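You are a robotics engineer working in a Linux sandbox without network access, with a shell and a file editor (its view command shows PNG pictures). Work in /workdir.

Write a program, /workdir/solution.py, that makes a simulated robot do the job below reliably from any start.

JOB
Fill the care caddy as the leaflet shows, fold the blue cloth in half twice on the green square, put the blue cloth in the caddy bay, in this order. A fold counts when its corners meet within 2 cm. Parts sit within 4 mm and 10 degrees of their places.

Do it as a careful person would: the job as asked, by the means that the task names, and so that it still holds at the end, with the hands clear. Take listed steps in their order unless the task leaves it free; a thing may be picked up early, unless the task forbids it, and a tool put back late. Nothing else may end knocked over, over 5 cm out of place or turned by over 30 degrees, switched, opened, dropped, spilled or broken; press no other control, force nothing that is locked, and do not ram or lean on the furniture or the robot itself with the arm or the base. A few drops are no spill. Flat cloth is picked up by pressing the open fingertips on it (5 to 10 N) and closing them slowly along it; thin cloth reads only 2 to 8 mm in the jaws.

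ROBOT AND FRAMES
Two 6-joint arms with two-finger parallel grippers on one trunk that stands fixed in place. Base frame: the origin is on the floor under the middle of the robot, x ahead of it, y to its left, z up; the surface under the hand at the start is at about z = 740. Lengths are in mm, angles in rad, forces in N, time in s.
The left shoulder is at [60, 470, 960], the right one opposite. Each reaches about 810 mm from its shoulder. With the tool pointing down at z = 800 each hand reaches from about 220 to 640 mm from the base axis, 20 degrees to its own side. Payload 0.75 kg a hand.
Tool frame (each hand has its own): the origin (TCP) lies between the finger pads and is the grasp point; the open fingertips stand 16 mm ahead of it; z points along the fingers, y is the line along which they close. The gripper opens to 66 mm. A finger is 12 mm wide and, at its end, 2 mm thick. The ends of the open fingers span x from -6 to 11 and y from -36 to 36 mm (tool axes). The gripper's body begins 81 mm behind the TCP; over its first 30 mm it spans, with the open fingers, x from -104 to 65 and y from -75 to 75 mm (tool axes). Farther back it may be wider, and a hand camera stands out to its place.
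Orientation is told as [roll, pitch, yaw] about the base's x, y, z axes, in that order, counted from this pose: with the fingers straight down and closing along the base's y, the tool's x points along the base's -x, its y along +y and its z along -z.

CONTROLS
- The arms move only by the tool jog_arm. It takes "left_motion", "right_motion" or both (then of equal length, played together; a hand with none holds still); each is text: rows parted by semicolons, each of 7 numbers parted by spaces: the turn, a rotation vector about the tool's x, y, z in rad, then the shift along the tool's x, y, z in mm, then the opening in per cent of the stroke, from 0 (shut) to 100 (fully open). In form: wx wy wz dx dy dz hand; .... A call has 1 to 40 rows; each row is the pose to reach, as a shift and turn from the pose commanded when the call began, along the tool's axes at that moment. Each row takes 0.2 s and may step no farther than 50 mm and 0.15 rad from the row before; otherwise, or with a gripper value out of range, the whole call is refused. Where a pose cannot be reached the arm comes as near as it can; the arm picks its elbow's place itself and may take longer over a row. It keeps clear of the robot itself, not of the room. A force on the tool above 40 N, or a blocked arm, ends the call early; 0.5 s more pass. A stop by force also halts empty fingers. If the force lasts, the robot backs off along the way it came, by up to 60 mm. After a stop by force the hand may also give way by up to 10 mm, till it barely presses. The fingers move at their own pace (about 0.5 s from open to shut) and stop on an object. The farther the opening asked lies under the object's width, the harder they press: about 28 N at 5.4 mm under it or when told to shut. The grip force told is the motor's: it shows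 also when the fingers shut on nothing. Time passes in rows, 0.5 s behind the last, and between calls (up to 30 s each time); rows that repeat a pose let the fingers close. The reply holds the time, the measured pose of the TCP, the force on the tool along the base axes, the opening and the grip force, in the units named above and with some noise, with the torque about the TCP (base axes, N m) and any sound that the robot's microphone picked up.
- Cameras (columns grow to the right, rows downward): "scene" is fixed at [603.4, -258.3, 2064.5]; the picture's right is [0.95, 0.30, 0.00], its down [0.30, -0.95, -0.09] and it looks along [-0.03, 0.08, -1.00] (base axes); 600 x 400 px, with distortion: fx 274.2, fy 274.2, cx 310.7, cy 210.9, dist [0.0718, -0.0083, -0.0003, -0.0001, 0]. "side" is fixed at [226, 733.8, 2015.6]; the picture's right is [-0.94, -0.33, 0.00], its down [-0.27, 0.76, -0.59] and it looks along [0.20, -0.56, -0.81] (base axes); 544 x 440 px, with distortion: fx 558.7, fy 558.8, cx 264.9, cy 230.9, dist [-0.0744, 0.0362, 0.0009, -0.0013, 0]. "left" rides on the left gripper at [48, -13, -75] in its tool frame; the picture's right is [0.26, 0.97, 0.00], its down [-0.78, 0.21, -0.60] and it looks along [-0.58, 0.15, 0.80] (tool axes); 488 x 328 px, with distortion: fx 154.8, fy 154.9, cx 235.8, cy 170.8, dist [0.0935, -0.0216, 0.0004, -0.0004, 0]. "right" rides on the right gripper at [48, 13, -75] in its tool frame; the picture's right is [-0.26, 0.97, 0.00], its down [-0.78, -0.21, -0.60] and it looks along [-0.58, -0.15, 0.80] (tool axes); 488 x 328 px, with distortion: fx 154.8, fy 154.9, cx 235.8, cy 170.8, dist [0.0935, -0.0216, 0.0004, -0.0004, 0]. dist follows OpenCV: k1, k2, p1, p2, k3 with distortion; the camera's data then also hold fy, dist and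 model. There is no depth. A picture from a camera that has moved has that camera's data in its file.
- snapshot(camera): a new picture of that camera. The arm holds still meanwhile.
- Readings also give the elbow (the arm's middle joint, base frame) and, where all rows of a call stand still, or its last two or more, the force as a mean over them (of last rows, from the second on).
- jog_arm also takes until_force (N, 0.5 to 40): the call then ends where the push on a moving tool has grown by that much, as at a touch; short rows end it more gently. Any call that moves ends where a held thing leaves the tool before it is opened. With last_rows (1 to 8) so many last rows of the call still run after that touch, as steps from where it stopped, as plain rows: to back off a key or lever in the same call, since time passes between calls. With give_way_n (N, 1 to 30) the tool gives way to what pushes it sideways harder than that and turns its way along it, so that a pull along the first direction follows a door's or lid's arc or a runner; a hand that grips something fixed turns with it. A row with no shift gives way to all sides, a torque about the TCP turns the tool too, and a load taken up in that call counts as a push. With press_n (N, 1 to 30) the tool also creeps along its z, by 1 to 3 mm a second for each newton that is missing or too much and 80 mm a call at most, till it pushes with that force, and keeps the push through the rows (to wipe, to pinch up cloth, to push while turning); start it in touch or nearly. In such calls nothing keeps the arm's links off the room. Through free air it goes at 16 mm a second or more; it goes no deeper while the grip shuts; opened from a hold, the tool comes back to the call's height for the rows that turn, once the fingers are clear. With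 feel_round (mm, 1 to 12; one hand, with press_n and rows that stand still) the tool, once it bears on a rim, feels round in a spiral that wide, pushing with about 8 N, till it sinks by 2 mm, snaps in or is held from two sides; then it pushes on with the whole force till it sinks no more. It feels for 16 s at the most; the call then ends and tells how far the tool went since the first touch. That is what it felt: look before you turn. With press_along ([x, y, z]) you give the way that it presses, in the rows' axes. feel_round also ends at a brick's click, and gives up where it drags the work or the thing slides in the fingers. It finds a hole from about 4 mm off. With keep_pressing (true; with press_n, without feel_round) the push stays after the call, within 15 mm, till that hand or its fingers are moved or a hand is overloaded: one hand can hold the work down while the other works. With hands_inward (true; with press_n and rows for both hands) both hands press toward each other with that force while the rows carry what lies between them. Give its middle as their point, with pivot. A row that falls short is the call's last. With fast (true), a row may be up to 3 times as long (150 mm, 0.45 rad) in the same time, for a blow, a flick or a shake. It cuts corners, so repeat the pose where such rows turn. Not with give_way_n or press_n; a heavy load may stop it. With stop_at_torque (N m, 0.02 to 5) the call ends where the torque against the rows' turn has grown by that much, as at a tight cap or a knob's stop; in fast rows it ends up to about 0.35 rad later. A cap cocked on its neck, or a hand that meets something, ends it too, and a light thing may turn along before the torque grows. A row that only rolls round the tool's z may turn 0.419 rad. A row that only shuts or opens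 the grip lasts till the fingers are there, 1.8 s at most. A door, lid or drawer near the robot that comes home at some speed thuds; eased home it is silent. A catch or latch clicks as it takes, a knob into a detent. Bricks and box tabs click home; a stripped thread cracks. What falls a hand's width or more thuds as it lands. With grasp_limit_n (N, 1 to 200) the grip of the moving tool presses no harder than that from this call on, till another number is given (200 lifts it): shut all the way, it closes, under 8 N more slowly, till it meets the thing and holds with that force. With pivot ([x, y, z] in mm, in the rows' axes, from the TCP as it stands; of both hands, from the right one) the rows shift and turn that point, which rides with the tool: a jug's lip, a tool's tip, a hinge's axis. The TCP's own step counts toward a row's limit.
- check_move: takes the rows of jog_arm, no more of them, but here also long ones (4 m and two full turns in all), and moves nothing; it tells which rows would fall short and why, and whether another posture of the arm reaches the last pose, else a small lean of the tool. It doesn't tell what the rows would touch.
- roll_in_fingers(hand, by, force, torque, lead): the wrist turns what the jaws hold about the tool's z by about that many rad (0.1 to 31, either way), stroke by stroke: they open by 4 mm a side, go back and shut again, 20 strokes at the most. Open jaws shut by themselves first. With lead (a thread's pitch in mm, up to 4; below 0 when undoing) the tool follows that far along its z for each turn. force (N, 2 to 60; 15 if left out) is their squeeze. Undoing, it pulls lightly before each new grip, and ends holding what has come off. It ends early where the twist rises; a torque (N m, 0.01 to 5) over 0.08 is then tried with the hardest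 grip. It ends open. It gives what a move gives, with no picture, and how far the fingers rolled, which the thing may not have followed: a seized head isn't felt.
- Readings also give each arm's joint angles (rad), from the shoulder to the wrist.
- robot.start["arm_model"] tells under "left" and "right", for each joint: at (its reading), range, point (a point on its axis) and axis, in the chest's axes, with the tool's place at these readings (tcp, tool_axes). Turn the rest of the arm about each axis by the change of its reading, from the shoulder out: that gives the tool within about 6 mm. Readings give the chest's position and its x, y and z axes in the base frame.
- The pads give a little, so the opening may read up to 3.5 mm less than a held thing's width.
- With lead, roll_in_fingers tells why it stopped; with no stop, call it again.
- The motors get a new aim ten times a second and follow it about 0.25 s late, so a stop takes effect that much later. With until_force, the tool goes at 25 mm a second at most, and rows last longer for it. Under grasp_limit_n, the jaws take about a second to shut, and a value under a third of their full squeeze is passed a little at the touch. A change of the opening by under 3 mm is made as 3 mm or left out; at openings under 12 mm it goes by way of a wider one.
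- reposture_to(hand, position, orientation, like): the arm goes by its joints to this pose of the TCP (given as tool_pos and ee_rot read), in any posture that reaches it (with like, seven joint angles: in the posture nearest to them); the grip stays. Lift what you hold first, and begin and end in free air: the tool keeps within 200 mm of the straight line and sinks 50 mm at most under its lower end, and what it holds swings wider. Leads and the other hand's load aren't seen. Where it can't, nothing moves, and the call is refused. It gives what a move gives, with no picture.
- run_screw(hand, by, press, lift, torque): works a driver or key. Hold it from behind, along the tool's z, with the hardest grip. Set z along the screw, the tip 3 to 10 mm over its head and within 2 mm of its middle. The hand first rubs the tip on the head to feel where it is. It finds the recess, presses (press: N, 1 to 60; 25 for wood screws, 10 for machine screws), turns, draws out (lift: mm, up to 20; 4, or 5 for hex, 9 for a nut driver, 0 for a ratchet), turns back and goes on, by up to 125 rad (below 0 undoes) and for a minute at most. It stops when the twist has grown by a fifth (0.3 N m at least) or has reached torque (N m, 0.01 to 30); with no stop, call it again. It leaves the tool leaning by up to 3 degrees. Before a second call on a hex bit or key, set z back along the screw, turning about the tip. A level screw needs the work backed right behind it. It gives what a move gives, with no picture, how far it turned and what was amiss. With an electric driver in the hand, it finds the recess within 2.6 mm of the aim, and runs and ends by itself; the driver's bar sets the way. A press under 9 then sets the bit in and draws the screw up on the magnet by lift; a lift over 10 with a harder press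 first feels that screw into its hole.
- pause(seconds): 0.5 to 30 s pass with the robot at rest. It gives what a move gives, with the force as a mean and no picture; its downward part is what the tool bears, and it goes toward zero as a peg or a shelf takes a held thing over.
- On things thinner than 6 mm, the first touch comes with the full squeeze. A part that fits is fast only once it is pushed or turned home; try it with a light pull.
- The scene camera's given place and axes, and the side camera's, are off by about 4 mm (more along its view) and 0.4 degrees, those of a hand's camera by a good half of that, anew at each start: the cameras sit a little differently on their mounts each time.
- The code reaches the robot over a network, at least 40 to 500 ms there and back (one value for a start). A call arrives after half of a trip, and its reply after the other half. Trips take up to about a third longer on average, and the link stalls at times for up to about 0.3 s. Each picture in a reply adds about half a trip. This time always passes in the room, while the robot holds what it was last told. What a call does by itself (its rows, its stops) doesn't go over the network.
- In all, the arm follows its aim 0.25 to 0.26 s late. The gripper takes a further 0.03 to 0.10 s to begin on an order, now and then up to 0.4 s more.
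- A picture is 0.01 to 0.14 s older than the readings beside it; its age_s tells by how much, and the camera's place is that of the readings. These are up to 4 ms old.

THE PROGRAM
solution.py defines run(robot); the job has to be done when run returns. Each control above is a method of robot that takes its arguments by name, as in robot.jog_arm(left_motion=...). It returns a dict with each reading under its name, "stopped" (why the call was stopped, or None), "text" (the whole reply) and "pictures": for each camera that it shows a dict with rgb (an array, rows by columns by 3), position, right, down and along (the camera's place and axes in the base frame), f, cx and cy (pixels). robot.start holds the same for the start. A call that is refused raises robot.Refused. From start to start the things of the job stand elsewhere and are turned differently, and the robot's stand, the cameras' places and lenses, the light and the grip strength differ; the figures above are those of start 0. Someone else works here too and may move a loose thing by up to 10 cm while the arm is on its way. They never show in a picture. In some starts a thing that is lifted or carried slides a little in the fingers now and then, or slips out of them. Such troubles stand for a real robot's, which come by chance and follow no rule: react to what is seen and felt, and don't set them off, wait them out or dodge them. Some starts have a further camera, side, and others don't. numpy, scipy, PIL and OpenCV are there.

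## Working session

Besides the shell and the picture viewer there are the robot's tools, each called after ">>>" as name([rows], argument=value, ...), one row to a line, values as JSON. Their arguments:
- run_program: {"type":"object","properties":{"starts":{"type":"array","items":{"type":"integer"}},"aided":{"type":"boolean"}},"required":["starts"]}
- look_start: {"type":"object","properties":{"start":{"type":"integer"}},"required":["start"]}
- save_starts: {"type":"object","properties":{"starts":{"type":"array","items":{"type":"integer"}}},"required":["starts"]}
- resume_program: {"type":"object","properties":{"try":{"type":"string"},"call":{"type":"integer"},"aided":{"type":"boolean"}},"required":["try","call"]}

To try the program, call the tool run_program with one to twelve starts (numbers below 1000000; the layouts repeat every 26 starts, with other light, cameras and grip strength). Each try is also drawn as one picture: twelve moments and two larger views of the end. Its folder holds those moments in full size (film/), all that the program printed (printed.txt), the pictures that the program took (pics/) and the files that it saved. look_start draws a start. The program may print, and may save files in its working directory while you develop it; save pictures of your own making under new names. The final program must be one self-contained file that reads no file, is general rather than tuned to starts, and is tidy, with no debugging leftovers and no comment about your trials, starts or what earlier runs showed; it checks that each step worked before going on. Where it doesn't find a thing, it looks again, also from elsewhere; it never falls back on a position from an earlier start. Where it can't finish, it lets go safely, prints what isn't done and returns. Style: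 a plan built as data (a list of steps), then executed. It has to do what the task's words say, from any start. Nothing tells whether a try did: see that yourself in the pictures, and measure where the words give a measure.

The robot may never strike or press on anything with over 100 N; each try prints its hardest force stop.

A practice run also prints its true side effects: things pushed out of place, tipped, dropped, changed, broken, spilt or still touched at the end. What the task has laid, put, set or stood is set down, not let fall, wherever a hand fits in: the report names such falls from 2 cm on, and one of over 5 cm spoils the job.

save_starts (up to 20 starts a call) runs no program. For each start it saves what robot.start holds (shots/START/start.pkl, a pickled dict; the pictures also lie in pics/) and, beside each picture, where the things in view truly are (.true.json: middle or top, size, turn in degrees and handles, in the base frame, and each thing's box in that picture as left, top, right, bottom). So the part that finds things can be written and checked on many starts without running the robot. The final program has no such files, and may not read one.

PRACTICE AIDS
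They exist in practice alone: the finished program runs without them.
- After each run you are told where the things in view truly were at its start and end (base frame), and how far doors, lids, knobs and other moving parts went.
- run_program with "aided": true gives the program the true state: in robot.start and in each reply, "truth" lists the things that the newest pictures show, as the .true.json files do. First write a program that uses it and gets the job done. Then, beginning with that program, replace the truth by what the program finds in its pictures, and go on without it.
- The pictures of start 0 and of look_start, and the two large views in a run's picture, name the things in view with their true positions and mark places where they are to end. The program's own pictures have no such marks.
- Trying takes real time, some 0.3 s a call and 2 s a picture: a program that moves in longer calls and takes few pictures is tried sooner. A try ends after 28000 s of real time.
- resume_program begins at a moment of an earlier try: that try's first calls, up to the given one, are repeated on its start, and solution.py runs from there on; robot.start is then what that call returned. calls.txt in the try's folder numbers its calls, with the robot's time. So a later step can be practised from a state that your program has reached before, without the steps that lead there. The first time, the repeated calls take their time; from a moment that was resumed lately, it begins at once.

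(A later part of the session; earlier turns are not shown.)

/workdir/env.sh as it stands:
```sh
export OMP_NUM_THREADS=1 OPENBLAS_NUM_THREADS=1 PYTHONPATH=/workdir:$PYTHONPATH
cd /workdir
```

```bash
cd /workdir && cat dev/fold.py
```

```text
from dev.view import *
import pickle,os
TIP=np.array([2,0,16.])
def flat(v): return unit(np.asarray(v,float)*[1,1,0])
def near(a,b): return b+(a-b+180)%360-180
def ri(a): return np.round(a).astype(int).tolist()
def tipped(w,flip):
    """w: x, y, z of the fingertips, bearing of the closing line, lean of the tool's back towards that bearing"""
    axes=turn(level(w[3]+90)*np.radians(w[4]))@tool_pose((0,0,0),w[3]+90,0,180*flip)[:3,:3]
    return pose(w[:3]-axes@TIP,axes)
def polyline(ws,f):
    ws=np.array(ws); t=np.cumsum([0]+[max(norm(b[:3]-a[:3]),norm(b[3:]-a[3:])*1.5,1) for a,b in zip(ws,ws[1:])]); t/=t[-1]
    return lambda u: tipped(np.array([np.interp(u,t,v) for v in ws.T]),f)
def world(fr,w,ref):
    o,x,y=fr; sg=np.sign(np.cross(x,y)[2]); return np.r_[(o+w[0]*x+w[1]*y)[:2],TABLE+w[2],near(bearing(x)+sg*w[3],ref),w[4]]
def rel(fr,c): o,x,y=fr; return ri(np.array([(c-o)@x,(c-o)@y,c[...,2]-TABLE]).T)
def enh(im):
    l=cv2.cvtColor(im,cv2.COLOR_BGR2LAB).astype(np.float32); b=(im[...,0].astype(int)-im[...,1])>20
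    if b.sum()>100: m=np.median(l[...,0][b]); l[...,0]=np.where(b,(l[...,0]-m)*3+140,l[...,0])
    return cv2.cvtColor(l.clip(0,255).astype(np.uint8),cv2.COLOR_LAB2BGR)
class Lab:
    def __init__(s,robot,ck=None):
        s.robot=robot; s.shots=[]; s.data=[]; s.start=int(os.getcwd().split('start')[-1])
        if ck: s.b,s.off,s.order=robot.restore(ck); s.b.robot=s.b.left.robot=s.b.right.robot=robot
        else:
            s.b=Bench(robot); s.b.calibrate(); s.b.use(s.b.right); park(s.b.left); s.order=None
            s.off=(s.b.square[:3,3]-robot.truth['green square']['top'])*[1,1,0]
        s.R=s.b.right; sq=s.b.square[:3,3]; s.centre=np.array([max(sq[0]-142,450),min(sq[1]+135,-470),TABLE])
    def ck(s,name=''): s.robot.checkpoint((s.b,s.off,s.order),name)
    @property
    def truth(s): return s.robot.truth['blue cloth']
    def known(s): return np.array(s.truth['own_corners'])+s.off
    def now(s,tag=''):
        p=s.R.look(); c=s.known(); s.shots.append((tag,p,None,c,s.truth['top_z'])); s.data.append(('see',c)); return c
    def over(s,tag,at=None):
        R=s.R; at=s.known().mean(0) if at is None else at; R.opening=66; rise(R,830); R.swing(tool_pose([at[0]-25,at[1]-10,1060],0,-5)); c=s.now(tag); p=s.shots[-1][1]
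        xr,yr=(at[0]-190,at[0]+190),(at[1]-190,at[1]+190); im=enh(top(p,xr,yr,2))
        for k,q in enumerate(c): cv2.circle(im,top_px(q,xr,yr,2),2,(0,0,255),1)
        s.shots[-1]=(tag,p,label(im,f'{s.start} {tag}'),c,s.truth['top_z']); return c
    def tip(s): return apply(s.R.tool,TIP)
    def flip_for(s,ws):
        R=s.R
        def worst(f):
            way=polyline(ws,f); T=[way(u) for u in np.linspace(0,1,41)]; J=np.array([R.joints_for(t) for t in T])
            return min(min(map(R.slack,T)),30)-abs(J[:,5]).max()-1000*(abs(np.diff(J,axis=0)).max()>1.2)
        f=max((0,1),key=worst); return f,worst(f)
    def press(s,T,W,force,lean=.4):
        R=s.R; R.opening=W; R.swing(shifted(T,[0,0,35])); R.line(T,90); R.settle(T,TIP,(2.5,lean),3); R.set_opening(W,8,press_n=force)
    def take(s,c,inw,f,inner=34,outer=-10,tilt=2,force=7):
        R=s.R; W=inner-outer; T=tipped(np.r_[(c+(outer+W/2)*inw)[:2],TABLE+8+abs(tilt),bearing(inw),-tilt],f)
        s.press(T,W,force); S=R.command; t=np.arange(1,11)/10; s.info='in %.0f'%((s.tip()-c)@inw+W/2)
        R.jog([R.backward(shifted(S,inw*W/2*min(1,u+.1)*1.15)) for u in t],W*(1-t),press_n=force)
        s.data.append(('take',s.tip(),inw,R.width)); return R.width>.8
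    def go(s,ws,f,speed):
        ws=[np.r_[s.tip(),ws[0][3:]],*ws[1:]]; ok=s.R.trace(polyline(ws,f),speed); s.data.append(('go',np.array(ws),speed,s.tip())); return ok
    def let_go(s,opening=30):
        R=s.R; s.data.append(('free',s.tip())); R.set_opening(opening,1); R.line(shifted(R.tool,-60*R.tool[:3,2]),80)
    def carry(s,c0,inw,frame,W,tag,speed=85,last=85,track=True,steps=False,**grip):
        R=s.R; fr=frame(s.known()); ws=[np.r_[c0+grip.get('inner',34)*inw,bearing(inw),-grip.get('tilt',2)]]
        for w in W: ws.append(world(fr,w,ws[-1][3]))
        f,sl=s.flip_for(ws); ok=s.take(c0,inw,f,**grip); s.w=R.width; s.sl=sl
        if not ok: print(' ',tag,'EMPTY',R.width); s.let_go(40); return None
        if track:
            for k in range(len(ws)-3) if steps else []: s.go(ws[k:k+2],f,speed); print('     ',rel(fr,s.now(tag+' step')[s.order]))
            s.go(ws[-3:-1] if steps else ws[:-1],f,speed); c=s.now(tag+' high'); print('  ',tag,s.info,'w',s.w,R.width,'slack %.0f'%sl,'high',rel(fr,c[s.order]))
            e=world(frame(c),W[-1],ws[-2][3]); s.go([ws[-2],e],f,last); R.settle(tipped(e,f),TIP,(2,3),2)
            c=s.now(tag+' held'); print('    tip',rel(fr,s.tip()),'held',rel(fr,c[s.order]))
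        else: s.go(ws,f,speed)
        s.let_go(); c=s.over(tag); print('    end',rel(fr,c[s.order]),'top',s.truth['top_z']-TABLE); return c
    def slide(s,p,q,closing,turn_by):
        R=s.R; ws=[np.r_[p[:2],TABLE+9,closing,0],np.r_[q[:2],TABLE+9,closing+turn_by,0]]; f,_=s.flip_for(ws); s.press(tipped(ws[0],f),60,5,.6)
        R.line(at_height(tipped(ws[1],f),R.tool[2,3]),60,press_n=5); R.lift(800,100)
    def onto_square(s):
        s.robot.snapshot(camera='scene'); c=s.known()
        for k in range(4):
            mid=c.mean(0); yaw=(bearing(c[0]-c[1])+45)%90-45; d=(s.centre-mid)*[1,1,0]
            if abs(d[0])<12 and abs(d[1])<25 and abs(yaw)<6: break
            if norm(d)<12: d=level(-90)
            lead=max((yaw+90*j for j in range(4)),key=lambda a:level(a)@d)
            s.slide(mid+100*level(lead),s.centre+100*level(lead-yaw),lead+90,-yaw); c=s.over('slid',s.centre)
        s.data.append(('flat',c)); return c
    def name(s):
        c=s.known(); far=np.argsort(-c[:,0]); A,B=sorted(far[:2],key=lambda k:-c[k,1]); D,C=sorted(far[2:],key=lambda k:-c[k,1]); s.order=[A,D,B,C]; return c
    def frame1(s,c):
        A,D,B,C=s.order; y=flat(c[D]-c[C]); return (c[C]+c[D])/2*[1,1,0]+[0,0,TABLE],np.cross(y,UP),y
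    def gaps1(s):
        A,D,B,C=s.order; c=s.known(); o,x,y=s.frame1(c); return [ri([d@x,d@y]) for d in(c[A]-c[D],c[B]-c[C])]
    def first(s,W,tag='one',**kw):
        for t in range(2):
            c=s.name(); A,D,B,C=s.order; c=s.carry(c[A],flat(c[C]-c[A]),s.frame1,W,tag,**kw)
            if c is not None: return c
            s.over('again')
    def second(s,W,tag='two',t_edge=0,**kw):
        A,D,B,C=s.order
        for t in range(2):
            c=s.known(); u=flat(c[D]-c[C]); v=np.cross(u,UP); inw=unit(v-u); fr=lambda c:((c[B]+c[C])/2*[1,1,0]+[0,0,TABLE],u,v)
            if t_edge: inw=-u
            c=s.carry((c[A]+c[D])/2+t_edge*v,inw,fr,W,tag,**{'inner':44,'outer':-16,'tilt':4,**kw})
            if c is not None: return c
            s.over('again')
    def spread(s): c=s.known(); return np.linalg.norm(c[:,None,:2]-c[None,:,:2],axis=2).max()
    def stray(s):
        """the corner that is out of a flat square, and where it belongs"""
        c=s.known(); opts=[]
        for k in range(4):
            a,o,b=c[(k+1)%4],c[(k+2)%4],c[(k+3)%4]; opts.append((abs(norm(a-o)-279)+abs(norm(b-o)-279)+abs(norm(a-b)-394),k,a+b-o))
        return min(opts,key=lambda t:t[0])
    def unfold(s):
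        A,D,B,C=s.order; c=s.known(); o,x,y=s.frame1(c)
        s.carry(c[A],unit(x-y),s.frame1,[[65,-9,141,342,2],[188,12,86,319,-12],[244,0,101,384,3],[300,150,30,415,3]],'undo',129,track=False,tilt=0)
        for k in range(3):
            bad,j,home=s.stray(); c=s.known(); d=(home-c[j])*[1,1,0]
            if bad<40 and norm(d)<18 and s.truth['top_z']<TABLE+14: return True
            if bad>70 or norm(d)<18: return False
            n=unit(d); out=flat(home-c[(j+2)%4]); inw=-(out-2*(out@n)*n); fr=(c[j]*[1,1,0]+[0,0,TABLE],n,np.cross(UP,n)); L=norm(d); a=bearing(inw)-bearing(n); e=near(bearing(out)-bearing(n),a)
            s.carry(c[j],inw,lambda c:fr,[[L*.3,0,30+L*.35,a,0],[L*.7,0,30+L*.35,e,0],[L-10*np.cos(np.radians(e)),-10*np.sin(np.radians(e)),18,e,10]],'fix',110,track=False,tilt=0 if c[j,2]>TABLE+2 else 2)
        return False
    def save(s):
        ims=[t[2] for t in s.shots if t[2] is not None]; ims and grid(ims,6,'shots.png'); pickle.dump((s.shots,s.data),open('shots.pkl','wb'))
def top_view(s,p,q,c,tag,half=70,res=.6):
    xr,yr=(q[0]-half,q[0]+half),(q[1]-half,q[1]+half); im=enh(top(p,xr,yr,res,TABLE+2))
    for v in c: cv2.circle(im,top_px(p.on_plane(p.pixels(v),TABLE+2)[0],xr,yr,res),2,(0,0,255),1)
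    s.shots[-1]=(tag,p,label(im,f'{s.start} {tag}'),c,s.truth['top_z'])
def close(s,q,inw,tag,h=42):
    R=s.R; T=tool_pose(np.r_[(q-inw*(48*h/91+12))[:2],TABLE+h+16],bearing(inw)+12); R.opening=66
    if norm((R.tool[:3,3]-T[:3,3])[:2])>40: rise(R,820); R.swing(at_height(T,820))
    R.swing(T); c=s.now(tag); top_view(s,s.shots[-1][1],q+30*inw,c,tag); return c
def whole(s,tag,at=None,depth=140):
    R=s.R; at=s.known().mean(0) if at is None else at; R.opening=66; rise(R,830); R.swing(tool_pose([at[0]-depth/2+5,at[1]-8,935+depth/4],0,-22,10)); c=s.now(tag)
    top_view(s,s.shots[-1][1],at+[30,0,0],c,tag,175,1.5); return c
def pinch(s,c,inw,f,inner=34,outer=-10,thick=1.5,force=7):
    R=s.R; W=inner-outer; pin=np.r_[(c+inner*inw)[:2],TABLE+8+thick]
    def at(w,pin):
        tilt=min(np.degrees(np.arctan2(thick,w)),22); return tipped(np.r_[pin-(inw*np.cos(np.radians(tilt))+UP*np.sin(np.radians(tilt)))*w/2,bearing(inw),-tilt],f)
    T=at(W,pin); s.press(T,W,force); S=R.command; t=np.arange(1,11)/10; s.info='in %.0f'%((s.tip()-c)@inw+W/2)
    B=R.true_pose(R.aim()); rows=[]
    for u in t:
        G=at(W*(1-min(1,u+.1)),pin+inw*W/2*.15*u); rows.append(R.joints_for(pose(B[:3,3]+G[:3,3]-T[:3,3],G[:3,:3]@T[:3,:3].T@B[:3,:3])))
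    R.jog(rows,W*(1-t),press_n=force); s.data.append(('take',s.tip(),inw,R.width)); s.w=R.width; s.lean=-min(np.degrees(np.arctan2(thick,.01)),22); return R.width>.8
def relay(s,k,j,frame,W,tag,end=(15,-16,17),thick=0,speed=110,inner=34,outer=-10):
    '''lay corner k on corner j; frame(c): origin in the bottom corner, x and y along its edges'''
    R=s.R; c=s.known(); c0=c[k].mean(0); fr=frame(c); o,x,y=fr; inw=unit(x+y); b=bearing(inw)
    ws=[np.r_[c0+inner*inw,b,0]]+[np.r_[(o+w[0]*x+w[1]*y)[:2],TABLE+w[2],b,0] for w in W]
    last=lambda o:np.r_[(o+end[0]*x+end[1]*y)[:2],TABLE+end[2],b,-15]
    f,sl=s.flip_for(ws+[last(o)]); before=rel(fr,c0)
    if not pinch(s,c0,inw,f,inner,outer,thick): print(tag,before,'EMPTY'); s.let_go(40); close(s,o,inw,tag); return
    ws[0][4]=s.lean; s.go(ws,f,speed); c=s.now(tag+' high'); moved=rel(fr,c[j].mean(0)); high=rel(fr,c[k].mean(0)-s.tip()+o)
    e=last(frame(c)[0]); s.go([ws[-1],e],f,85); c=s.now(tag+' low'); fr2=frame(c); R.settle(tipped(last(fr2[0]),f),TIP,(2,3),3)
    tip=s.tip(); s.let_go(); c=close(s,fr2[0],inw,tag); fr3=frame(c)
    print(tag,before,s.info,'w',s.w,'bottom',moved,rel(fr,fr2[0])[:2],rel(fr,fr3[0])[:2],'held',high,'tip',rel(fr3,tip),'->',rel(fr3,c[k].mean(0)))
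def run_lab(f,ck=None):
    def run(robot):
        lab=Lab(robot,ck(int(os.getcwd().split('start')[-1])) if callable(ck) else ck)
        try: f(lab)
        finally: lab.save()
    return run
def variant(first): return int(os.path.basename(os.getcwd())[:3])-first
def sheet(pattern,want,cols=6,out='/workdir/v/a.png',sc=1,limit=36):
    import glob
    ims=[t[2] for r in sorted(glob.glob(f'/workdir/runs/{pattern}/shots.pkl')) for t in pickle.load(open(r,'rb'))[0] if t[2] is not None and t[0].startswith(want)]
    grid(ims[:limit],cols,out,sc)

def strip(run,want,cols=4,out='/workdir/v/a.png',sc=1):
    ims=[]
    for r in run:
        for t in pickle.load(open(f'/workdir/runs/{r}/shots.pkl','rb'))[0]:
            if t[0].startswith(want): ims.append(cv2.resize(t[2],(246,246)) if t[2] is not None else label(cv2.resize(enh(bgr(t[1]))[:250,60:430],(364,246),interpolation=cv2.INTER_AREA)[:,40:330],t[0]))
    grid(ims,cols,out,sc)
def transfer(s,inner=46,outer=-16,tilt=7,steps=True,touch=88,hang=172,end=(-62,22),speed=70):
    R=s.R; b=s.b; c=s.known(); t=s.truth; mid=np.array(t['centre'])+s.off; tip=c.mean(0); inw=flat(mid-tip)
    bay=apply(b.caddy,[*BAY_CENTRE[:2],FLOOR-DECK]); d=flat(apply(b.caddy,[1,1,0])-b.caddy[:3,3]); a=near(bearing(d),bearing(inw))
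    def way(p,least=0):
        for lean in range(least,95,3):
            w=np.r_[p,a,-lean]
            if R.slack(tipped(w,0))>4 or R.slack(tipped(w,1))>4: return w
        return w
    ws=[np.r_[tip+inner*inw,bearing(inw),-tilt],np.r_[tip+inw*100+UP*130,bearing(inw),-10],np.r_[tip+inw*150+UP*215,a,-20],way(bay+d*touch+UP*(hang+45),25),way(bay+d*touch+UP*hang,25)]
    for u in(.33,.66,1): ws.append(way(bay+d*(touch+(end[0]-touch)*u)+UP*(hang+(end[1]-hang)*u),20))
    f,sl=s.flip_for(ws); ok=s.take(tip,inw,f,inner,outer,tilt); print('  take',s.info,R.width,'slack %.0f'%sl,[round(w[4]) for w in ws]); fr=(bay,d,np.cross(UP,d))
    if not ok: return s.let_go()
    s.go(ws[:2],f,90); c=s.now('bay lifted'); print('    ',R.width,ri(c-s.tip()))
    s.go(ws[1:5],f,120)
    for k in range(4,7):
        if steps or k==6: c=s.now('bay step'); print('    ',R.width,'tip',rel(fr,s.tip()),rel(fr,c))
        s.go(ws[k:k+2],f,speed)
    c=s.now('bay held'); print('    ',R.width,'tip',rel(fr,s.tip()),rel(fr,c)); s.let_go(); rise(R)
    p=b.view(R,bay,height=TRAVEL+60)[0]; c=s.known(); xr,yr=(bay[0]-140,bay[0]+140),(bay[1]-140,bay[1]+140); im=top(p,xr,yr,1.1,FLOOR+10)
    for q in c: cv2.circle(im,top_px(q,xr,yr,1.1),2,(0,0,255),1)
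    s.shots.append(('bay',p,label(im,f'{s.start} bay'),c,s.truth['top_z'])); s.data.append(('see',c))
    print('bay spread %.0f'%s.spread(),ri(c-bay),'outline',ri(np.array(s.truth['corners'])[:,:2]+s.off[:2]-bay[:2]),s.truth['top_z']-FLOOR,s.truth['lies_open'])
def glide(s,ws,f,speed):
    """like go, but learns where the robot's aim has got to"""
    R=s.R; ws=[np.r_[s.tip(),ws[0][3:]],*ws[1:]]; way=polyline(ws,f); ok=R.free_move(lambda u:R.joints_for(way(u)),speed); s.data.append(('go',np.array(ws),speed,s.tip())); return ok
def frames(s):
    A,D,B,C=s.order
    def frame(j,sg):
        def f(c): o,x,y=s.frame1(c); return c[j]*[1,1,0]+[0,0,TABLE],x,sg*y
        return f
    return {'A':(A,D,frame(D,-1)),'B':(B,C,frame(C,1))}
def unpinch(s,inw,W=44):
    R=s.R; S=R.command; t=np.arange(1,4)/3; s.data.append(('free',s.tip())); R.jog([R.backward(shifted(S,-inw*W/2*u)) for u in t],W*t); R.lift(800,100)
def pull(s,n,W,tilt=.7,end=(24,24,11),inw=None,speed=118):
    R=s.R; k,j,frame=frames(s)[n]; c=s.known(); fr=frame(c); o,x,y=fr; dia=unit(x+y); inw=dia if inw is None else inw; b=bearing(inw); e=near(bearing(dia),b); before=rel(fr,c[k])
    at=lambda o,w:np.r_[(o+w[0]*x+w[1]*y)[:2],TABLE+w[2],e,-tilt]
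    ws=[np.r_[(c[k]+34*inw)[:2],TABLE+3,b,-tilt]]+[at(o,w) for w in W]; f,sl=s.flip_for(ws+[at(o,end)])
    if not s.take(c[k],inw,f,tilt=tilt): print(n,before,'EMPTY',rel(fr,s.now()[k])); s.let_go(40); close(s,o,dia,'c'+n); return
    w=R.width; glide(s,ws,f,speed); c=s.now(n+' high'); high=rel(fr,c[k]-s.tip()+o); moved=rel(fr,c[j]); t1=rel(fr,s.tip())
    G=at(c[j],end); glide(s,[ws[-1],G],f,85); R.settle(tipped(G,f),TIP,(1.5,3),2); c=s.now(n+' low'); fr2=frame(c); tip=s.tip()
    unpinch(s,dia); c=close(s,fr2[0],dia,'c'+n); fr3=frame(c)
    print(n,before,'w',w,'held',high,'at',t1,'bottom',moved,rel(fr,fr2[0])[:2],'tip',rel(fr3,tip),'->',rel(fr3,c[k]),s.gaps1(),s.truth['top_z']-TABLE)
def ck_named(run,name):
    import re
    def f(st):
        n=[int(m) for m in re.findall(rf'== checkpoint (\d+) {name}\b',open(f'/workdir/runs/{run:03d}_start{st}/full.txt').read())][-1]; return f'/workdir/runs/{run:03d}_start{st}/ck_{n:04d}.pkl'
    return f
```

```bash
cd /workdir && . ./env.sh && cat sim/cloth.py sim/grid1.py sim/eps.py sim/real.py
```

```text
import numpy as np,cv2,os
from sim.jit import Jit
N=int(os.environ.get('N',17)); V=N*N; CELL=280/(N-1); T=2*(N-1)**2
SRC='''
def broad():
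    ncand=0
    for j in range(T):
        c=(X[TA[j]]+X[TB[j]]+X[TC[j]])*0.33333
        for i in range(V):
            if sq(X[i]-c)<reach2:
                if OK[j*V+i]>0 and ncand<29000:
                    CV[ncand]=i; CT[ncand]=j; ncand+=1
            else: SIDE[j*V+i]=0
def narrow():
    ncon=0
    for k in range(ncand):
        i=CV[k]; j=CT[k]; a=X[TA[j]]; e1=X[TB[j]]-a; e2=X[TC[j]]-a; p=X[i]-a
        m=cross(e1,e2); r=1./(sq(m)+1e-6); u=dot(cross(p,e2),m)*r; v=dot(cross(e1,p),m)*r; kk=j*V+i
        lo=min(min(u,v),1.-u-v); m=m*sqrt(r); h=dot(p,m)
        if lo>-0.12 and abs(h)<5. and ncon<5000:
            if SIDE[kk]==0:
                SIDE[kk]=1
                if h<0.: SIDE[kk]=2
            if SIDE[kk]==2:
                m=-m; h=-h
            if h<thick+1.2:
                w=max(1.-u-v,0.); u=max(u,0.); v=max(v,0.); r=1./(u+v+w); u*=r; v*=r; w*=r
                KV[ncon]=i; KA[ncon]=TA[j]; KB[ncon]=TB[j]; KC[ncon]=TC[j]; KN[ncon]=m; KU[ncon]=u; KW[ncon]=w; KQ[ncon]=v
                KM[ncon]=1./(1.+u*u+v*v+w*w); ncon+=1
        else: SIDE[kk]=0
def step():
    for i in range(V):
        p=X[i]; v=(p-P[i])*fade+grav; P[i]=p; X[i]=p+v
    for k in range(nbend):
        i=BA[k]; j=BB[k]; kk=BC[k]; d=X[i]+X[kk]-X[j]*2.; h=sq(d)*BL[k]; e2=d-P[i]-P[kk]+P[j]*2.
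        d=d*(BK[k]*(1.+h*h*hard)/(1.+h*soft))+e2*min(0.12,bdamp+BK[k]*bfric/sqrt(sq(e2)+1e-14))
        e1=X[i]-X[kk]; e1=e1*(BK[k]*spread*h/sqrt(sq(e1)+1.))
        X[i]+=e1-d; X[kk]-=d+e1; X[j]+=d+d
    for k in range(nedge):
        i=EA[k]; j=EB[k]; d=X[j]-X[i]; r=1./sqrt(sq(d)+1e-6); h=1.-EL[k]*r; d=d*max(h*EK[k],h*ED[k]); X[i]+=d; X[j]-=d
    for k in range(ncon):
        i=KV[k]; ia=KA[k]; ib=KB[k]; ic=KC[k]; w=KW[k]; u=KU[k]; v=KQ[k]; m=KN[k]
        d=X[i]-X[ia]*w-X[ib]*u-X[ic]*v; h=thick-dot(d,m)
        if h>0.:
            h=min(h,shove); d=d-(P[i]-P[ia]*w-P[ib]*u-P[ic]*v); d=d-m*dot(d,m)
            d=(m*h-d*min(1.,mucc*h/sqrt(sq(d)+1e-14)))*KM[k]
            X[i]+=d; X[ia]-=d*w; X[ib]-=d*u; X[ic]-=d*v
    for k in range(npin):
        ia=PA[k]; ib=PB[k]; ic=PC[k]; w=PW[k]; u=PU[k]; v=PQ[k]; PT[k]+=PD[k]
        d=(PT[k]-X[ia]*w-X[ib]*u-X[ic]*v)*PK[k]; d=d*min(1.,cap/sqrt(sq(d)+1e-12)); X[ia]+=d*w; X[ib]+=d*u; X[ic]+=d*v
    for i in range(V):
        p=X[i]; h=1.-zof(p)
        if h>0.:
            d=(p-P[i])*plane; X[i]=p+up*h-d*min(1.,mu*h/sqrt(sq(d)+1e-14))
def run():
    broad()
    for irun in range(nouter):
        narrow()
        for jrun in range(ninner): step()
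'''
A={'X':('v',V),'P':('v',V),'OK':('i',T*V),'SIDE':('i',T*V),'KN':('v',5001),'PT':('v',200),'PD':('v',200)}
for names,kind,n in(('TA TB TC','i',T),('CV CT','i',30000),('KV KA KB KC','i',5001),('KU KW KQ KM','f',5001),('BA BB BC EA EB','i',2600),('BK BL EL EK ED','f',2600),('PA PB PC','i',200),('PW PU PQ PK','f',200)):
    A.update({k:(kind,n) for k in names.split()})
IDX=np.arange(V).reshape(N,N); UV=np.stack(np.meshgrid(*[np.linspace(-140,140,N)]*2,indexing='ij'),-1).reshape(-1,2)
TRI=np.array([t for i in range(N-1) for j in range(N-1) for a,b,c,d in[(IDX[i,j],IDX[i+1,j],IDX[i+1,j+1],IDX[i,j+1])] for t in(((a,b,c),(a,c,d)) if (i+j)%2==0 else ((a,b,d),(b,c,d)))])
CORNERS=[IDX[0,0],IDX[-1,0],IDX[-1,-1],IDX[0,-1]]
DEFAULT=dict(soft=0.,bfric=0.,spread=.9,hard=1.2,stretch=100,squash=.0035,push=.2,mode=0,ell=16,twist=.5,shear=.15,mu=.39,mucc=1.12,air=3.5,bdamp=.0023)
class Cloth:
    def __init__(s,dt=float(os.environ.get('DT',.001)),**kw):
        s.j=j=Jit(SRC,A,dict(V=V,T=T)); s.a=a=j.a; s.dt=dt; s.frame=.025
        a['TA'][:],a['TB'][:],a['TC'][:]=TRI.T
        ij=np.stack(np.divmod(np.arange(V),N),1); a['OK'][:]=(np.abs(ij[TRI][:,:,None]-ij[None,None]).sum(3).min(1)>1).ravel()
        s.config(**kw); s.reset()
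    def config(s,**kw):
        s.p=p={**DEFAULT,**kw}; a=s.a; dt=s.dt; E=[];B=[]
        k=9810*p['ell']**3/CELL**4*dt*dt; sh=p['shear']*(dt/.0005)**2; st=p['stretch']*(dt/.0005)**2
        for di,dj in((1,1),(1,-1),(1,0),(0,1)):
            diag=di and dj
            for par in(0,1):
                for i in range(N):
                    for j in range(N):
                        if (i if di else j)%2==par and 0<=i+di<N and 0<=j+dj<N and (not diag or [1,(i+j)%2==0,dj>0,dj<0][p['mode']]): E.append((IDX[i,j],IDX[i+di,j+dj],CELL*np.hypot(di,dj),g:=.5*(sh/(1+sh) if diag else st/(1+st)),min(g,.5*(p['squash'] if diag else p['push'])*(dt/.0005)**2)))
            for par in(0,1,2):
                for i in range(N):
                    for j in range(N):
                        if (i if di else j)%3==par and min(i-di,j-dj,j+dj)>=0 and max(i+di,j+dj,j-dj)<N:
                            B.append((IDX[i-di,j-dj],IDX[i,j],IDX[i+di,j+dj],k*p['twist']/4 if diag else k*(1-p['twist']/2),.25/CELL**2/(di*di+dj*dj)))
        for names,L in(('EA EB EL EK ED',E),('BA BB BC BK BL',B)):
            for n,col in zip(names.split(),zip(*L)): a[n][:len(L)]=col
        s.j.set(reach2=(CELL*.75+9.7)**2,soft=p['soft'],bfric=p['bfric'],spread=p['spread']*CELL,hard=p['hard'],nedge=len(E),nbend=len(B),fade=1-p['air']*dt,grav=[0,0,-9810*dt*dt],bdamp=p['bdamp']*dt/.0005,thick=2.,mu=p['mu'],mucc=p['mucc'],up=[0,0,1],plane=[1,1,0],ninner=5,nouter=round(s.frame/dt/5),cap=1000*dt,shove=60*dt)
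    def reset(s,x=None):
        s.a['X'][:]=0; s.a['X'][:,:3]=np.c_[UV,np.ones(V)] if x is None else x; s.a['P'][:]=s.a['X']; s.a['SIDE'][:]=0; s.unpin()
    def state(s): return s.a['X'].copy(),s.a['P'].copy(),s.a['SIDE'].astype(np.int8)
    def restore(s,st): s.a['X'][:],s.a['P'][:],s.a['SIDE'][:]=st; s.unpin()
    @property
    def x(s): return s.a['X'][:,:3].astype(float)
    def unpin(s): s.j.set(npin=0); s.n=0
    def pin(s,tris,bary,k=.5):
        n=s.n=len(tris); a=s.a; s.j.set(npin=n); tris=np.array(tris); bary=np.array(bary)
        a['PA'][:n],a['PB'][:n],a['PC'][:n]=tris.T; a['PW'][:n],a['PU'][:n],a['PQ'][:n]=bary.T; a['PK'][:n]=k/(bary**2).sum(1)
        at=(s.x[tris]*bary[...,None]).sum(1); a['PT'][:n,:3]=at; return at
    def advance(s,targets=None):
        if s.n: s.a['PD'][:s.n,:3]=(targets-s.a['PT'][:s.n,:3])*(s.dt/s.frame)
        s.j('run')
    def wait(s,t):
        for _ in range(round(t/s.frame)): s.advance(s.a['PT'][:s.n,:3].copy())
    def under(s,p,reach=0.):
        """every layer under the point: (triangle, weights)"""
        P=s.x[TRI]; e1,e2,q=P[:,1,:2]-P[:,0,:2],P[:,2,:2]-P[:,0,:2],p[:2]-P[:,0,:2]; cr=lambda a,b:a[:,0]*b[:,1]-a[:,1]*b[:,0]
        det=cr(e1,e2)+1e-9; u,v=cr(q,e2)/det,cr(e1,q)/det; b=np.c_[1-u-v,u,v]
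        return [(TRI[k],b[k]) for k in np.nonzero(b.min(1)>=0)[0]]
    def pinch(s,tip,W,t=.6):
        """tip: pose of the point between the fingertips (tool axes); both fingers stick to all layers under them"""
        hits=[];loc=[]
        for side in(-1,1):
            for x in(-5,0,5):
                h=s.under(tip[:3,3]+tip[:3,0]*x+tip[:3,1]*side*W/2); h.sort(key=lambda h:h[1]@s.x[h[0],2])
                for layer,hit in enumerate(h): hits.append(hit); loc.append((x,side,layer,len(h)))
        if not hits: return False
        loc=np.array(loc,float); at=s.pin(*zip(*hits),k=.1); layers=loc[:,3].max()
        end=tip[:3,3]+loc[:,:1]*tip[:3,0]*[1,1,0]+(loc[:,1]*(2+2*loc[:,2]))[:,None]*tip[:3,1]; end[:,2]=1.5+2*loc[:,2]
        rel=(s.x-tip[:3,3])@tip[:3,:3]; mid=(abs(rel[:,1])<W/2-6)&(abs(rel[:,0])<40); n=round(t/s.frame)
        for k in range(n):
            if k<n/4: s.a['X'][mid,2]+=.06
            s.advance(at+(end-at)*(k+1)/n)
        rel=(s.x-tip[:3,3])@tip[:3,:3]; up=-rel[:,2]
        inside=np.nonzero((abs(rel[:,1])<9+2*layers)&(abs(rel[:,0])<9+.3*up)&(up>7))[0]
        hits+=[((i,i,i),(1.,0,0)) for i in inside]; at=s.pin(*zip(*hits),k=.1)
        s.local=(at-tip[:3,3])@tip[:3,:3]; s.local[len(loc):,1]=s.local[len(loc):,1].clip(-2*layers,2*layers); s.tip=tip
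        s.move(lambda u:tip,.1); return True
    def press(s,tip,W):
        hits=[h for side in(-1,1) for x in(-5,5) for h in s.under(tip[:3,3]+tip[:3,0]*x+tip[:3,1]*side*W/2)]
        if not hits: return False
        at=s.pin(*zip(*hits),k=.1); at[:,2]=np.minimum(at[:,2],1+2*(len(hits)-1)//4); s.local=(at-tip[:3,3])@tip[:3,:3]; s.move(lambda u:tip,.2); return True
    def move(s,way,t,each=None):
        n=max(round(t/s.frame),1)
        for k in range(n):
            s.tip=way((k+1)/n); s.advance(s.local@s.tip[:3,:3].T+s.tip[:3,3] if s.n else None)
            if each: each(k/n)
    def through(s,poses,t=.2):
        """linear steps of the held points through these poses, t seconds each"""
        s.frame,f=.05,s.frame; s.j.set(nouter=round(s.frame/s.dt/5)); n=max(round(t/s.frame),1)
        for P in poses:
            a=s.a['PT'][:s.n,:3].astype(float); b=s.local@P[:3,:3].T+P[:3,3]; s.tip=P
            for k in range(n): s.advance(a+(b-a)*(k+1)/n)
        s.frame=f; s.j.set(nouter=round(s.frame/s.dt/5))
    def release(s,t=.6): s.unpin(); s.wait(t)
    def corners(s): return s.x[CORNERS]
def draw(x,az=0,el=90,size=260,span=400,centre=(0,0,0),tip=None):
    """x up and y left when seen from above; the first top face is blue, the under face orange"""
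    a,e=np.radians([az,el]); fw=np.array([np.cos(a)*np.cos(e),np.sin(a)*np.cos(e),-np.sin(e)]); rt=np.array([np.sin(a),-np.cos(a),0]); dn=np.cross(fw,rt)
    px=lambda p:((np.stack([(p-centre)@rt,(p-centre)@dn],-1)/span+.5)*size*16).astype(np.int32)
    im=np.full((size,size,3),(150,175,140),np.uint8); P=x[TRI]; n=np.cross(P[:,1]-P[:,0],P[:,2]-P[:,0]); n/=np.linalg.norm(n,axis=1)[:,None]+1e-9
    key=-(P.mean(1)@fw) if el<80 else P[:,:,2].mean(1)
    if el<80: key=key*.2+P[:,:,2].mean(1)
    edge=(abs(UV).max(1)>139)
    for k in np.argsort(key):
        f=n[k]@fw; sh=.45+.55*abs(n[k]@[.4,.3,.86]); col=np.array((235,160,90) if f<0 else (90,170,245))*sh
        q=px(P[k]); cv2.fillConvexPoly(im,q,col.tolist(),cv2.LINE_8,4); m=edge[TRI[k]]
        if m.sum()==2 and abs(UV[TRI[k]][m][0]-UV[TRI[k]][m][1]).min()<1: cv2.line(im,*map(tuple,q[m].tolist()),(0,0,0),1,cv2.LINE_AA,4)
    for k,q in enumerate(px(x[CORNERS])//16): cv2.circle(im,tuple(q.tolist()),2,(0,0,255),-1); cv2.putText(im,str(k),tuple((q+3).tolist()),0,.35,(255,255,255),1)
    if tip is not None: cv2.line(im,*map(tuple,px(np.array([tip[:3,3],tip[:3,3]-60*tip[:3,2]])).tolist()),(30,30,30),2,cv2.LINE_AA,4)
    return im
from sim.real import *
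import time,itertools
E=[e for e in pickle.load(open('sim/epall.pkl','rb')) if e['run'][:3] in('044','052','054')]
def first(ep):
    st=[]
    for d in ep['steps']:
        st.append(d)
        if d[0]=='see' and d[4] is not None: break
    return {**ep,'steps':st}
E=[first(e) for e in E]
def loss(**p):
    c.config(**p); r=[replay(ep,1) for ep in E]; a=np.nan_to_num([[x[:,0].mean(),x[-1,0],x[-1,1],x[-1,2]] for x in r],nan=200)
    return a
def line(tag,a): print(tag,'corner %.1f end %.1f med %.1f area %.1f top %+.1f |%.1f|'%(a[:,0].mean(),a[:,1].mean(),np.median(a[:,1]),a[:,2].mean(),a[:,3].mean(),abs(a[:,3]).mean()),flush=True)
if __name__=='__main__':
    line('default',loss())
    for mode,sq,ell in itertools.product((1,2,3),(.004,.02,.15),(6,11,15)): line(f'N{N} m{mode} sq{sq} ell{ell}',loss(mode=mode,squash=sq,ell=ell,spread=0,hard=0,shear=.3,push=.3))
from sim.real import *
E=[]
for pat in('044_*','048_*','052_*','053_*','054_*'):
    for ep in episodes(pat):
        st=[d if d[0]!='see' or d[4] is None else (*d[:4],(*d[4][:3],None)) for d in ep['steps']]; ep['steps']=st
        tk=[d for d in st if d[0]=='take']
        if tk and tk[0][3]>.8 and '048_start19' not in ep['run']: E.append(ep)
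pickle.dump(E,open('sim/epall.pkl','wb')); print(len(E),[e['run'] for e in E])
print([np.argmin(np.linalg.norm(e['flat'][:,:2]-[d for d in e['steps'] if d[0]=='take'][0][1][:2],axis=1)) for e in E])
"""episodes of the real runs and their replay in the model"""
from sim.g import *
from dev.fold import polyline,tipped,TABLE,signal_of,table_grid,TIP,apply,turn_vector,inverse
import pickle,glob
RES=5
def episodes(pattern):
    out=[]
    for r in sorted(glob.glob(f'/workdir/runs/{pattern}/shots.pkl')):
        shots,data=pickle.load(open(r,'rb')); k=0; ep=None
        for d in data:
            if d[0]=='flat': ep=dict(run=r.split('/')[-2],flat=d[1],steps=[]); out.append(ep); continue
            if d[0]=='see':
                tag,p,im,cor,topz=shots[k]; k+=1; mask=None
                if im is not None:
                    m=cor.mean(0); g=table_grid((m[0]-220,m[0]+220),(m[1]-220,m[1]+220),RES,TABLE+4); uv=p.pixels(g)
                    mask=(g[0,0,:2],signal_of(p.sample(p.rgb,uv),'blue')>.08,p.shows(uv),im)
                d=('see',cor,tag,topz-TABLE,mask)
            if ep is not None: ep['steps'].append(d)
    return out
def lay_flat(cor):
    m=cor[:,:2].mean(0); u,_,vt=np.linalg.svd((cor[:,:2]-m).T@UV[CORNERS]); c.reset(np.c_[UV@(u@vt).T+m,np.ones(V)])
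def drive(ws,speed,tau=.17):
    """as the arm does it: rows of 0.2 s that ease in and out, followed with a lag"""
    ws=np.array(ws,float); d=np.diff(ws,axis=0); t=np.cumsum(np.r_[0,np.maximum(np.maximum(np.linalg.norm(d[:,:3],axis=1)/min(speed*.2,44),np.linalg.norm(d[:,3:],axis=1)/7.16),1e-6)])
    n=int(np.ceil(t[-1]))+3; pace=np.minimum(np.minimum(np.arange(1,n+1),np.arange(n,0,-1))/2.5,1); u=np.cumsum(pace)/pace.sum()*t[-1]
    rows=np.array([np.interp(np.r_[u,u[-1]],t,v) for v in ws.T]).T; at=c.at.copy(); P=[]; k=1-np.exp(-.2/tau)*.6
    for q in [*rows,rows[-1]]: at=at+(q-at)*k; P.append(frame(at[:3],*at[3:]))
    c.through(P,.2); c.at=at
def silhouette(origin,shape):
    im=np.zeros(shape,np.uint8)
    for tri in ((c.x[TRI][...,1::-1]-origin[::-1])/RES*8).round().astype(np.int32): cv2.fillConvexPoly(im,tri,1,cv2.LINE_8,3)
    return im>0
def replay(ep,takes=1,ims=None,inner=25):
    lay_flat(ep['flat']); out=[]; low=np.array([0,0,TABLE]); last=ep['flat']
    for d in ep['steps']:
        if d[0]=='take':
            if takes==0 or d[3]<.8: break
            takes-=1; k=np.argmin(np.linalg.norm(last[:,:2]-(d[1]-34*d[2])[:2],axis=1)-.8*last[:,2]); grab([k],inner)
        elif d[0]=='go':
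            ws=d[1].copy(); ws[:,2]-=TABLE; ws[:,3]+=near(ws[0,3],c.at[3])-ws[0,3]; ws[-1,:3]=d[3]-low; ws[0]=c.at; drive(ws,d[2])
        elif d[0]=='free': c.release(.5)
        elif d[0]=='see':
            last=d[1]; e=np.linalg.norm(c.corners()-(last-low),axis=1); area=top=0
            if d[4] is not None:
                o,blue,ok,im=d[4]; area=((silhouette(o,blue.shape)^blue)&ok).sum()*RES**2/800; top=c.x[:,2].max()-d[3]
                if ims is not None: ims+=[im,label(draw(c.x,0,90,190,380,last.mean(0)),'%.0f/%.0f'%(c.x[:,2].max(),d[3]))]
            out.append((e.mean(),area,top))
    return np.array(out)
def grab_edge(t,inner=20):
    """the far edge, t from its middle towards A"""
    q=np.array([140.,t]); hits=[];loc=[]
    for z in(0,6,12):
        for x in(-5,5): hits.append(material(q+[-(inner-z),x])); loc.append(z)
    at=c.pin(*zip(*hits),k=.15); loc=np.array(loc,float); tip=at[loc==0].mean(0); inw=unit((tip-at[loc==12].mean(0))*[1,1,0])
    F=frame(tip,bearing(inw)); L0=(at-tip)@F[:3,:3]; L1=np.c_[np.sign(L0[:,0])*5,0*loc,loc+1]
    for u in np.linspace(0,1,13)[1:]:
        th=u*np.pi/2; c.advance((L0*(1-u)+u*np.c_[L1[:,0],-L1[:,2]*np.cos(th),L1[:,2]*np.sin(th)])@F[:3,:3].T+tip)
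    c.local=L1; c.tip=F; c.at=np.r_[tip,bearing(inw),0]
IDEAL=np.c_[140-abs(UV[:,0]),UV[:,1]]
def quality():
    """gap at A, gap at B, mean and 90th percentile of the deviation from a flat fold"""
    o,x,y=bottom_frame(); p=(c.x-o)@np.array([x,y]).T; e=np.linalg.norm(p-IDEAL,axis=1); k=c.corners()
    return norm((k[2]-k[3])[:2]),norm((k[1]-k[0])[:2]),e.mean(),np.percentile(e,92)
def route(sg,W):
    a=c.at; ws=[a]
    for w in W: c.at=ws[-1]; ws.append(place(sg,w))
    c.at=a; return ws
```

```bash
cd /workdir && . ./env.sh && cat sim/g.py && cat env.sh && python -m sim.eps 2>&1 | tail -n 5
```

```text
"""corner grasps; the edge x=+140 is folded towards -x: A=2 -> D=3, B=1 -> C=0"""
from sim.fold import *
from lib import unit,level,bearing,UP,norm,blend
def material(uv):
    P=UV[TRI]; e1,e2,q=P[:,1]-P[:,0],P[:,2]-P[:,0],uv-P[:,0]; cr=lambda a,b:a[:,0]*b[:,1]-a[:,1]*b[:,0]
    det=cr(e1,e2); u,v=cr(q,e2)/det,cr(e1,q)/det; b=np.c_[1-u-v,u,v]; k=b.min(1).argmax(); return TRI[k],b[k]
def frame(p,yaw,lean=0):
    """x across, y along the closing line (inward at the pinch, outward at the goal), z up the fingers"""
    return pose(p,turn([0,0,np.radians(yaw-90)])@turn([-np.radians(lean),0,0]))
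_h={}
def grab(ks,inner=28):
    hits=[];loc=[]
    for n,k in enumerate(ks):
        if (k,inner) not in _h:
            q=UV[CORNERS[k]]; d=-unit(q); a=np.array([-d[1],d[0]]); _h[k,inner]=[(material(q+d*(inner-z)+a*x),z) for z in(0,6,12) for x in(-5,5)]
        for h,z in _h[k,inner]: hits.append(h); loc.append((z,n))
    at=c.pin(*zip(*hits),k=.15); loc=np.array(loc,float); tip=at[loc[:,0]==0].mean(0); inw=unit((tip-at[loc[:,0]==12].mean(0))*[1,1,0]); tip[2]=min(tip[2],3*len(ks))
    F=frame(tip,bearing(inw)); L0=(at-tip)@F[:3,:3]; L1=np.c_[np.sign(L0[:,0])*5,2.2*(loc[:,1]-loc[:,1].mean()),loc[:,0]+1]
    for u in np.linspace(0,1,13)[1:]:
        th=u*np.pi/2; c.advance((L0*(1-u)+u*np.c_[L1[:,0],L1[:,1]*np.sin(th)-L1[:,2]*np.cos(th),L1[:,2]*np.sin(th)])@F[:3,:3].T+tip)
    c.local=L1; c.tip=F; c.at=np.r_[tip,bearing(inw),0]; return tip,bearing(inw)
def to(*ws,speed=110):
    for w in ws:
        w=np.array(w,float); w[2]=max(w[2],6); t=max(norm(w[:3]-c.at[:3])/speed,norm(w[3:]-c.at[3:])/60,.1); n=int(np.ceil(t/.15))
        c.through([frame(q[:3],*q[3:]) for q in np.linspace(c.at,w,n+1)[1:]],.15); c.at=w
def near(a,b): return b+(a-b+180)%360-180
def arc(goal,out,apex,lean=20,short=28,h=16,sharp=0,n=12,each=None):
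    a=c.at.copy(); e=np.r_[(goal-short*level(out))[:2],h]; out=near(out,a[3])
    for u in np.linspace(0,1,n+1)[1:]:
        th=np.pi*u; to(np.r_[a[:3]+(e-a[:3])*((1-sharp)*(1-np.cos(th))/2+sharp*u)+np.sin(th)*UP*(apex-h/2),a[3]+(out-a[3])*min(1,u/.85),lean*np.clip(2.5*u-1.5,0,1)]); each and each(u)
def top(t=''): return label(draw(c.x,0,90,200,400),t)
def side(t='',az=60,el=30):
    T=c.tip.copy(); T[:3,2]*=-1; return label(draw(c.x,az,el,200,400,(0,0,30),T),t)
def show(): return c.corners().round().astype(int).tolist()
def bottom_frame():
    """origin: the middle of the bottom's open edge; x towards the crease"""
    k=c.corners(); y=unit((k[3]-k[0])*[1,1,0]); return (k[0]+k[3])/2*[1,1,0],np.cross(y,UP),y
def place(sgn,w):
    """w: along from the open edge, out from the middle line to the corner's side, height, yaw (as for side +), lean"""
    o,x,y=bottom_frame(); return np.r_[(o+w[0]*x+sgn*w[1]*y)[:2],w[2],near(bearing(x)+sgn*w[3],c.at[3]),w[4]]
def result():
    k=c.corners(); return norm(k[2]-k[3]),norm(k[1]-k[0]),np.linalg.norm(c.x-c.x[IDX[::-1].ravel()],axis=1).mean()
def slid():
    o,x,y=bottom_frame(); return norm(o-[-140,0,0]),bearing(x)
_cfg={}
def shake(seed,amount=1):
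    """one of 48 variants of the cloth; returns a generator for the other noise"""
    k=seed%48
    if k not in _cfg:
        r=np.random.default_rng(k+1000); n=r.standard_normal(9).clip(-1.7,1.7); u=(k*.618)%1
        c.config(ell=16*np.exp(.12*n[0]),mu=.37*np.exp(.1*n[1]),mucc=1.2*np.exp(.12*n[2]),shear=.22*np.exp(.6*n[3]),twist=.45+.12*n[4],spread=(.8-.7*u)*np.exp(.3*n[5]),squash=.002*np.exp(.8*n[6]),
                 bfric=.1+.6*u,soft=2*u*np.exp(.4*n[7]),hard=1.1-.7*u,air=3,push=.15,mode=k%4)
        _cfg[k]=c.p,{q:c.j.get(q) for q in('nedge','nbend')},{q:c.a[q].copy() for q in 'EA EB EL EK ED BA BB BC BK BL'.split()}
    p,cnt,arr=_cfg[k]; c.p=p; c.j.set(**{q:int(v) for q,v in cnt.items()},mu=p['mu'],mucc=p['mucc'],spread=p['spread']*CELL,**{q:p[q] for q in('bfric','soft','hard')})
    for q,v in arr.items(): c.a[q][:]=v
    return np.random.default_rng(seed)
def grab_at(p,inw):
    """every layer under the inner finger at p is caught, with what lies outward of it stood up in the jaws"""
    hits=[];loc=[]; H=c.under(np.r_[p[:2],0]); H.sort(key=lambda h:h[1]@c.x[h[0],2]); a=np.array([-inw[1],inw[0]])
    for n,(tri,b) in enumerate(H):
        J=(UV[tri[1:]]-UV[tri[0]]).T@np.linalg.pinv((c.x[tri[1:],:2]-c.x[tri[0],:2]).T); q=b@UV[tri]
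        for z in(0,10,20):
            for x in(-5,5):
                m=q+unit(J@-inw[:2])*z+unit(J@a)*x
                if abs(m).max()<=140: hits.append(material(m)); loc.append((z,n,x))
    if len(hits)<2: return False
    at=c.pin(*zip(*hits),k=.15); loc=np.array(loc,float); tip=np.r_[p[:2],2*len(H)]
    F=frame(tip,bearing(inw)); L0=(at-tip)@F[:3,:3]; L1=np.c_[-loc[:,2],2.3*(loc[:,1]-(len(H)-1)/2),loc[:,0]+1]
    for u in np.linspace(0,1,17)[1:]:
        th=u*np.pi/2; off=L1[:,1]; Lr=np.c_[L1[:,0],off*np.sin(th)-L1[:,2]*np.cos(th),L1[:,2]*np.sin(th)+off*np.cos(th)]; k=min(1,2*u)
        c.advance((L0*(1-k)+k*Lr)@F[:3,:3].T+tip)
    c.local=L1; c.tip=F; c.at=np.r_[tip,bearing(inw),0]; return len(H)
export OMP_NUM_THREADS=1 OPENBLAS_NUM_THREADS=1 PYTHONPATH=/workdir:$PYTHONPATH
cd /workdir
40 ['044_start1', '044_start18', '044_start19', '044_start24', '044_start27', '044_start44', '044_start5', '044_start7', '044_start8', '048_start1', '048_start18', '048_start24', '048_start27', '048_start31', '048_start44', '048_start5', '048_start7', '048_start8', '052_start1', '052_start18', '052_start19', '052_start44', '052_start5', '052_start7', '053_start1', '053_start18', '053_start24', '053_start5', '053_start7', '053_start8', '054_start18', '054_start27', '054_start31', '054_start34', '054_start44', '054_start5', '054_start50', '054_start7', '054_start83', '054_start85']
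[np.int64(3), np.int64(3), np.int64(3), np.int64(3), np.int64(3), np.int64(3), np.int64(3), np.int64(3), np.int64(3), np.int64(3), np.int64(3), np.int64(3), np.int64(3), np.int64(3), np.int64(3), np.int64(3), np.int64(3), np.int64(3), np.int64(3), np.int64(3), np.int64(3), np.int64(3), np.int64(3), np.int64(3), np.int64(3), np.int64(3), np.int64(3), np.int64(3), np.int64(3), np.int64(3), np.int64(3), np.int64(3), np.int64(3), np.int64(3), np.int64(3), np.int64(3), np.int64(3), np.int64(3), np.int64(3), np.int64(3)]
```

```bash
cd /workdir && . ./env.sh && (N=15 DT=.00125 timeout 550 python -m sim.grid1 > sim/g15.log 2>&1 &) ; N=17 DT=.00125 timeout 550 python -m sim.grid1 > sim/g17.log 2>&1; sleep 5; sort -k7 -n sim/g15.log | cut -c1-110 | head -n 12;  sort -k7 -n sim/g17.log | cut -c1-110 | head -n 12
```

```text
N15 m1 sq0.004 ell11 corner 35.2 end 36.1 med 34.3 area 9.5 top +6.8 |9.7|
N15 m1 sq0.004 ell15 corner 28.1 end 28.2 med 26.7 area 8.5 top +2.0 |8.7|
N15 m1 sq0.004 ell6 corner 40.2 end 42.2 med 42.2 area 11.3 top +8.3 |9.8|
N15 m1 sq0.02 ell11 corner 30.8 end 31.8 med 30.5 area 9.4 top +7.8 |10.6|
N15 m1 sq0.02 ell15 corner 21.9 end 22.4 med 22.9 area 8.8 top +2.5 |10.6|
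N15 m1 sq0.02 ell6 corner 33.7 end 36.5 med 35.3 area 10.5 top +11.8 |13.4|
N15 m1 sq0.15 ell11 corner 29.1 end 29.7 med 28.6 area 10.4 top +9.6 |12.6|
N15 m1 sq0.15 ell15 corner 24.7 end 24.7 med 22.9 area 10.0 top +2.4 |11.3|
N15 m1 sq0.15 ell6 corner 32.4 end 33.7 med 33.8 area 10.5 top +12.4 |13.8|
N15 m2 sq0.004 ell11 corner 35.4 end 36.8 med 38.6 area 9.7 top +3.8 |9.0|
N15 m2 sq0.004 ell15 corner 33.0 end 33.3 med 33.7 area 10.1 top +2.4 |9.0|
N15 m2 sq0.004 ell6 corner 37.4 end 38.1 med 39.7 area 9.3 top +4.0 |8.7|
N17 m1 sq0.004 ell11 corner 30.5 end 30.8 med 32.1 area 9.6 top +3.4 |8.3|
N17 m1 sq0.004 ell15 corner 21.0 end 20.9 med 19.6 area 8.3 top -3.3 |8.8|
N17 m1 sq0.004 ell6 corner 35.4 end 36.5 med 35.9 area 10.0 top +2.9 |7.8|
N17 m1 sq0.02 ell11 corner 28.3 end 29.2 med 28.8 area 9.0 top +3.8 |7.6|
N17 m1 sq0.02 ell15 corner 17.3 end 17.0 med 15.7 area 8.5 top -5.4 |8.4|
N17 m1 sq0.02 ell6 corner 35.8 end 40.1 med 40.9 area 10.2 top +6.2 |10.3|
N17 m1 sq0.15 ell11 corner 32.7 end 34.0 med 36.3 area 12.8 top +10.3 |10.7|
N17 m1 sq0.15 ell15 corner 23.9 end 23.4 med 24.0 area 12.9 top -1.5 |9.3|
N17 m1 sq0.15 ell6 corner 34.9 end 36.5 med 35.9 area 11.9 top +8.2 |10.7|
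N17 m2 sq0.004 ell11 corner 35.2 end 35.8 med 36.7 area 11.2 top +0.5 |9.2|
N17 m2 sq0.004 ell15 corner 26.3 end 27.0 med 26.7 area 11.9 top -0.4 |8.6|
N17 m2 sq0.004 ell6 corner 38.4 end 38.7 med 41.5 area 10.3 top +1.4 |8.4|
```

```bash
cd /workdir && cat sim/g15.log sim/g17.log | awk '{for(i=1;i<=NF;i++) if($i=="end") print $(i+1),$0}' | sort -n | head -n 8 | cut -c1-110; grep default sim/g1[57].log
```

```text
15.7 default corner 15.8 end 15.7 med 15.2 area 8.8 top -11.6 |12.2|
15.8 default corner 15.7 end 15.8 med 16.3 area 9.2 top -13.3 |14.6|
15.9 N17 m3 sq0.004 ell15 corner 15.9 end 15.9 med 15.5 area 8.8 top -9.5 |10.4|
16.5 N15 m2 sq0.15 ell15 corner 16.5 end 16.5 med 14.3 area 10.0 top -10.1 |12.8|
16.9 N17 m2 sq0.15 ell15 corner 16.7 end 16.9 med 14.4 area 9.6 top -10.8 |13.2|
17.0 N15 m2 sq0.15 ell11 corner 16.7 end 17.0 med 13.6 area 10.2 top -3.0 |10.4|
17.0 N17 m1 sq0.02 ell15 corner 17.3 end 17.0 med 15.7 area 8.5 top -5.4 |8.4|
17.1 N17 m2 sq0.15 ell11 corner 16.7 end 17.1 med 15.4 area 10.7 top +0.2 |8.8|
sim/g15.log:default corner 15.8 end 15.7 med 15.2 area 8.8 top -11.6 |12.2|
sim/g17.log:default corner 15.7 end 15.8 med 16.3 area 9.2 top -13.3 |14.6|
```

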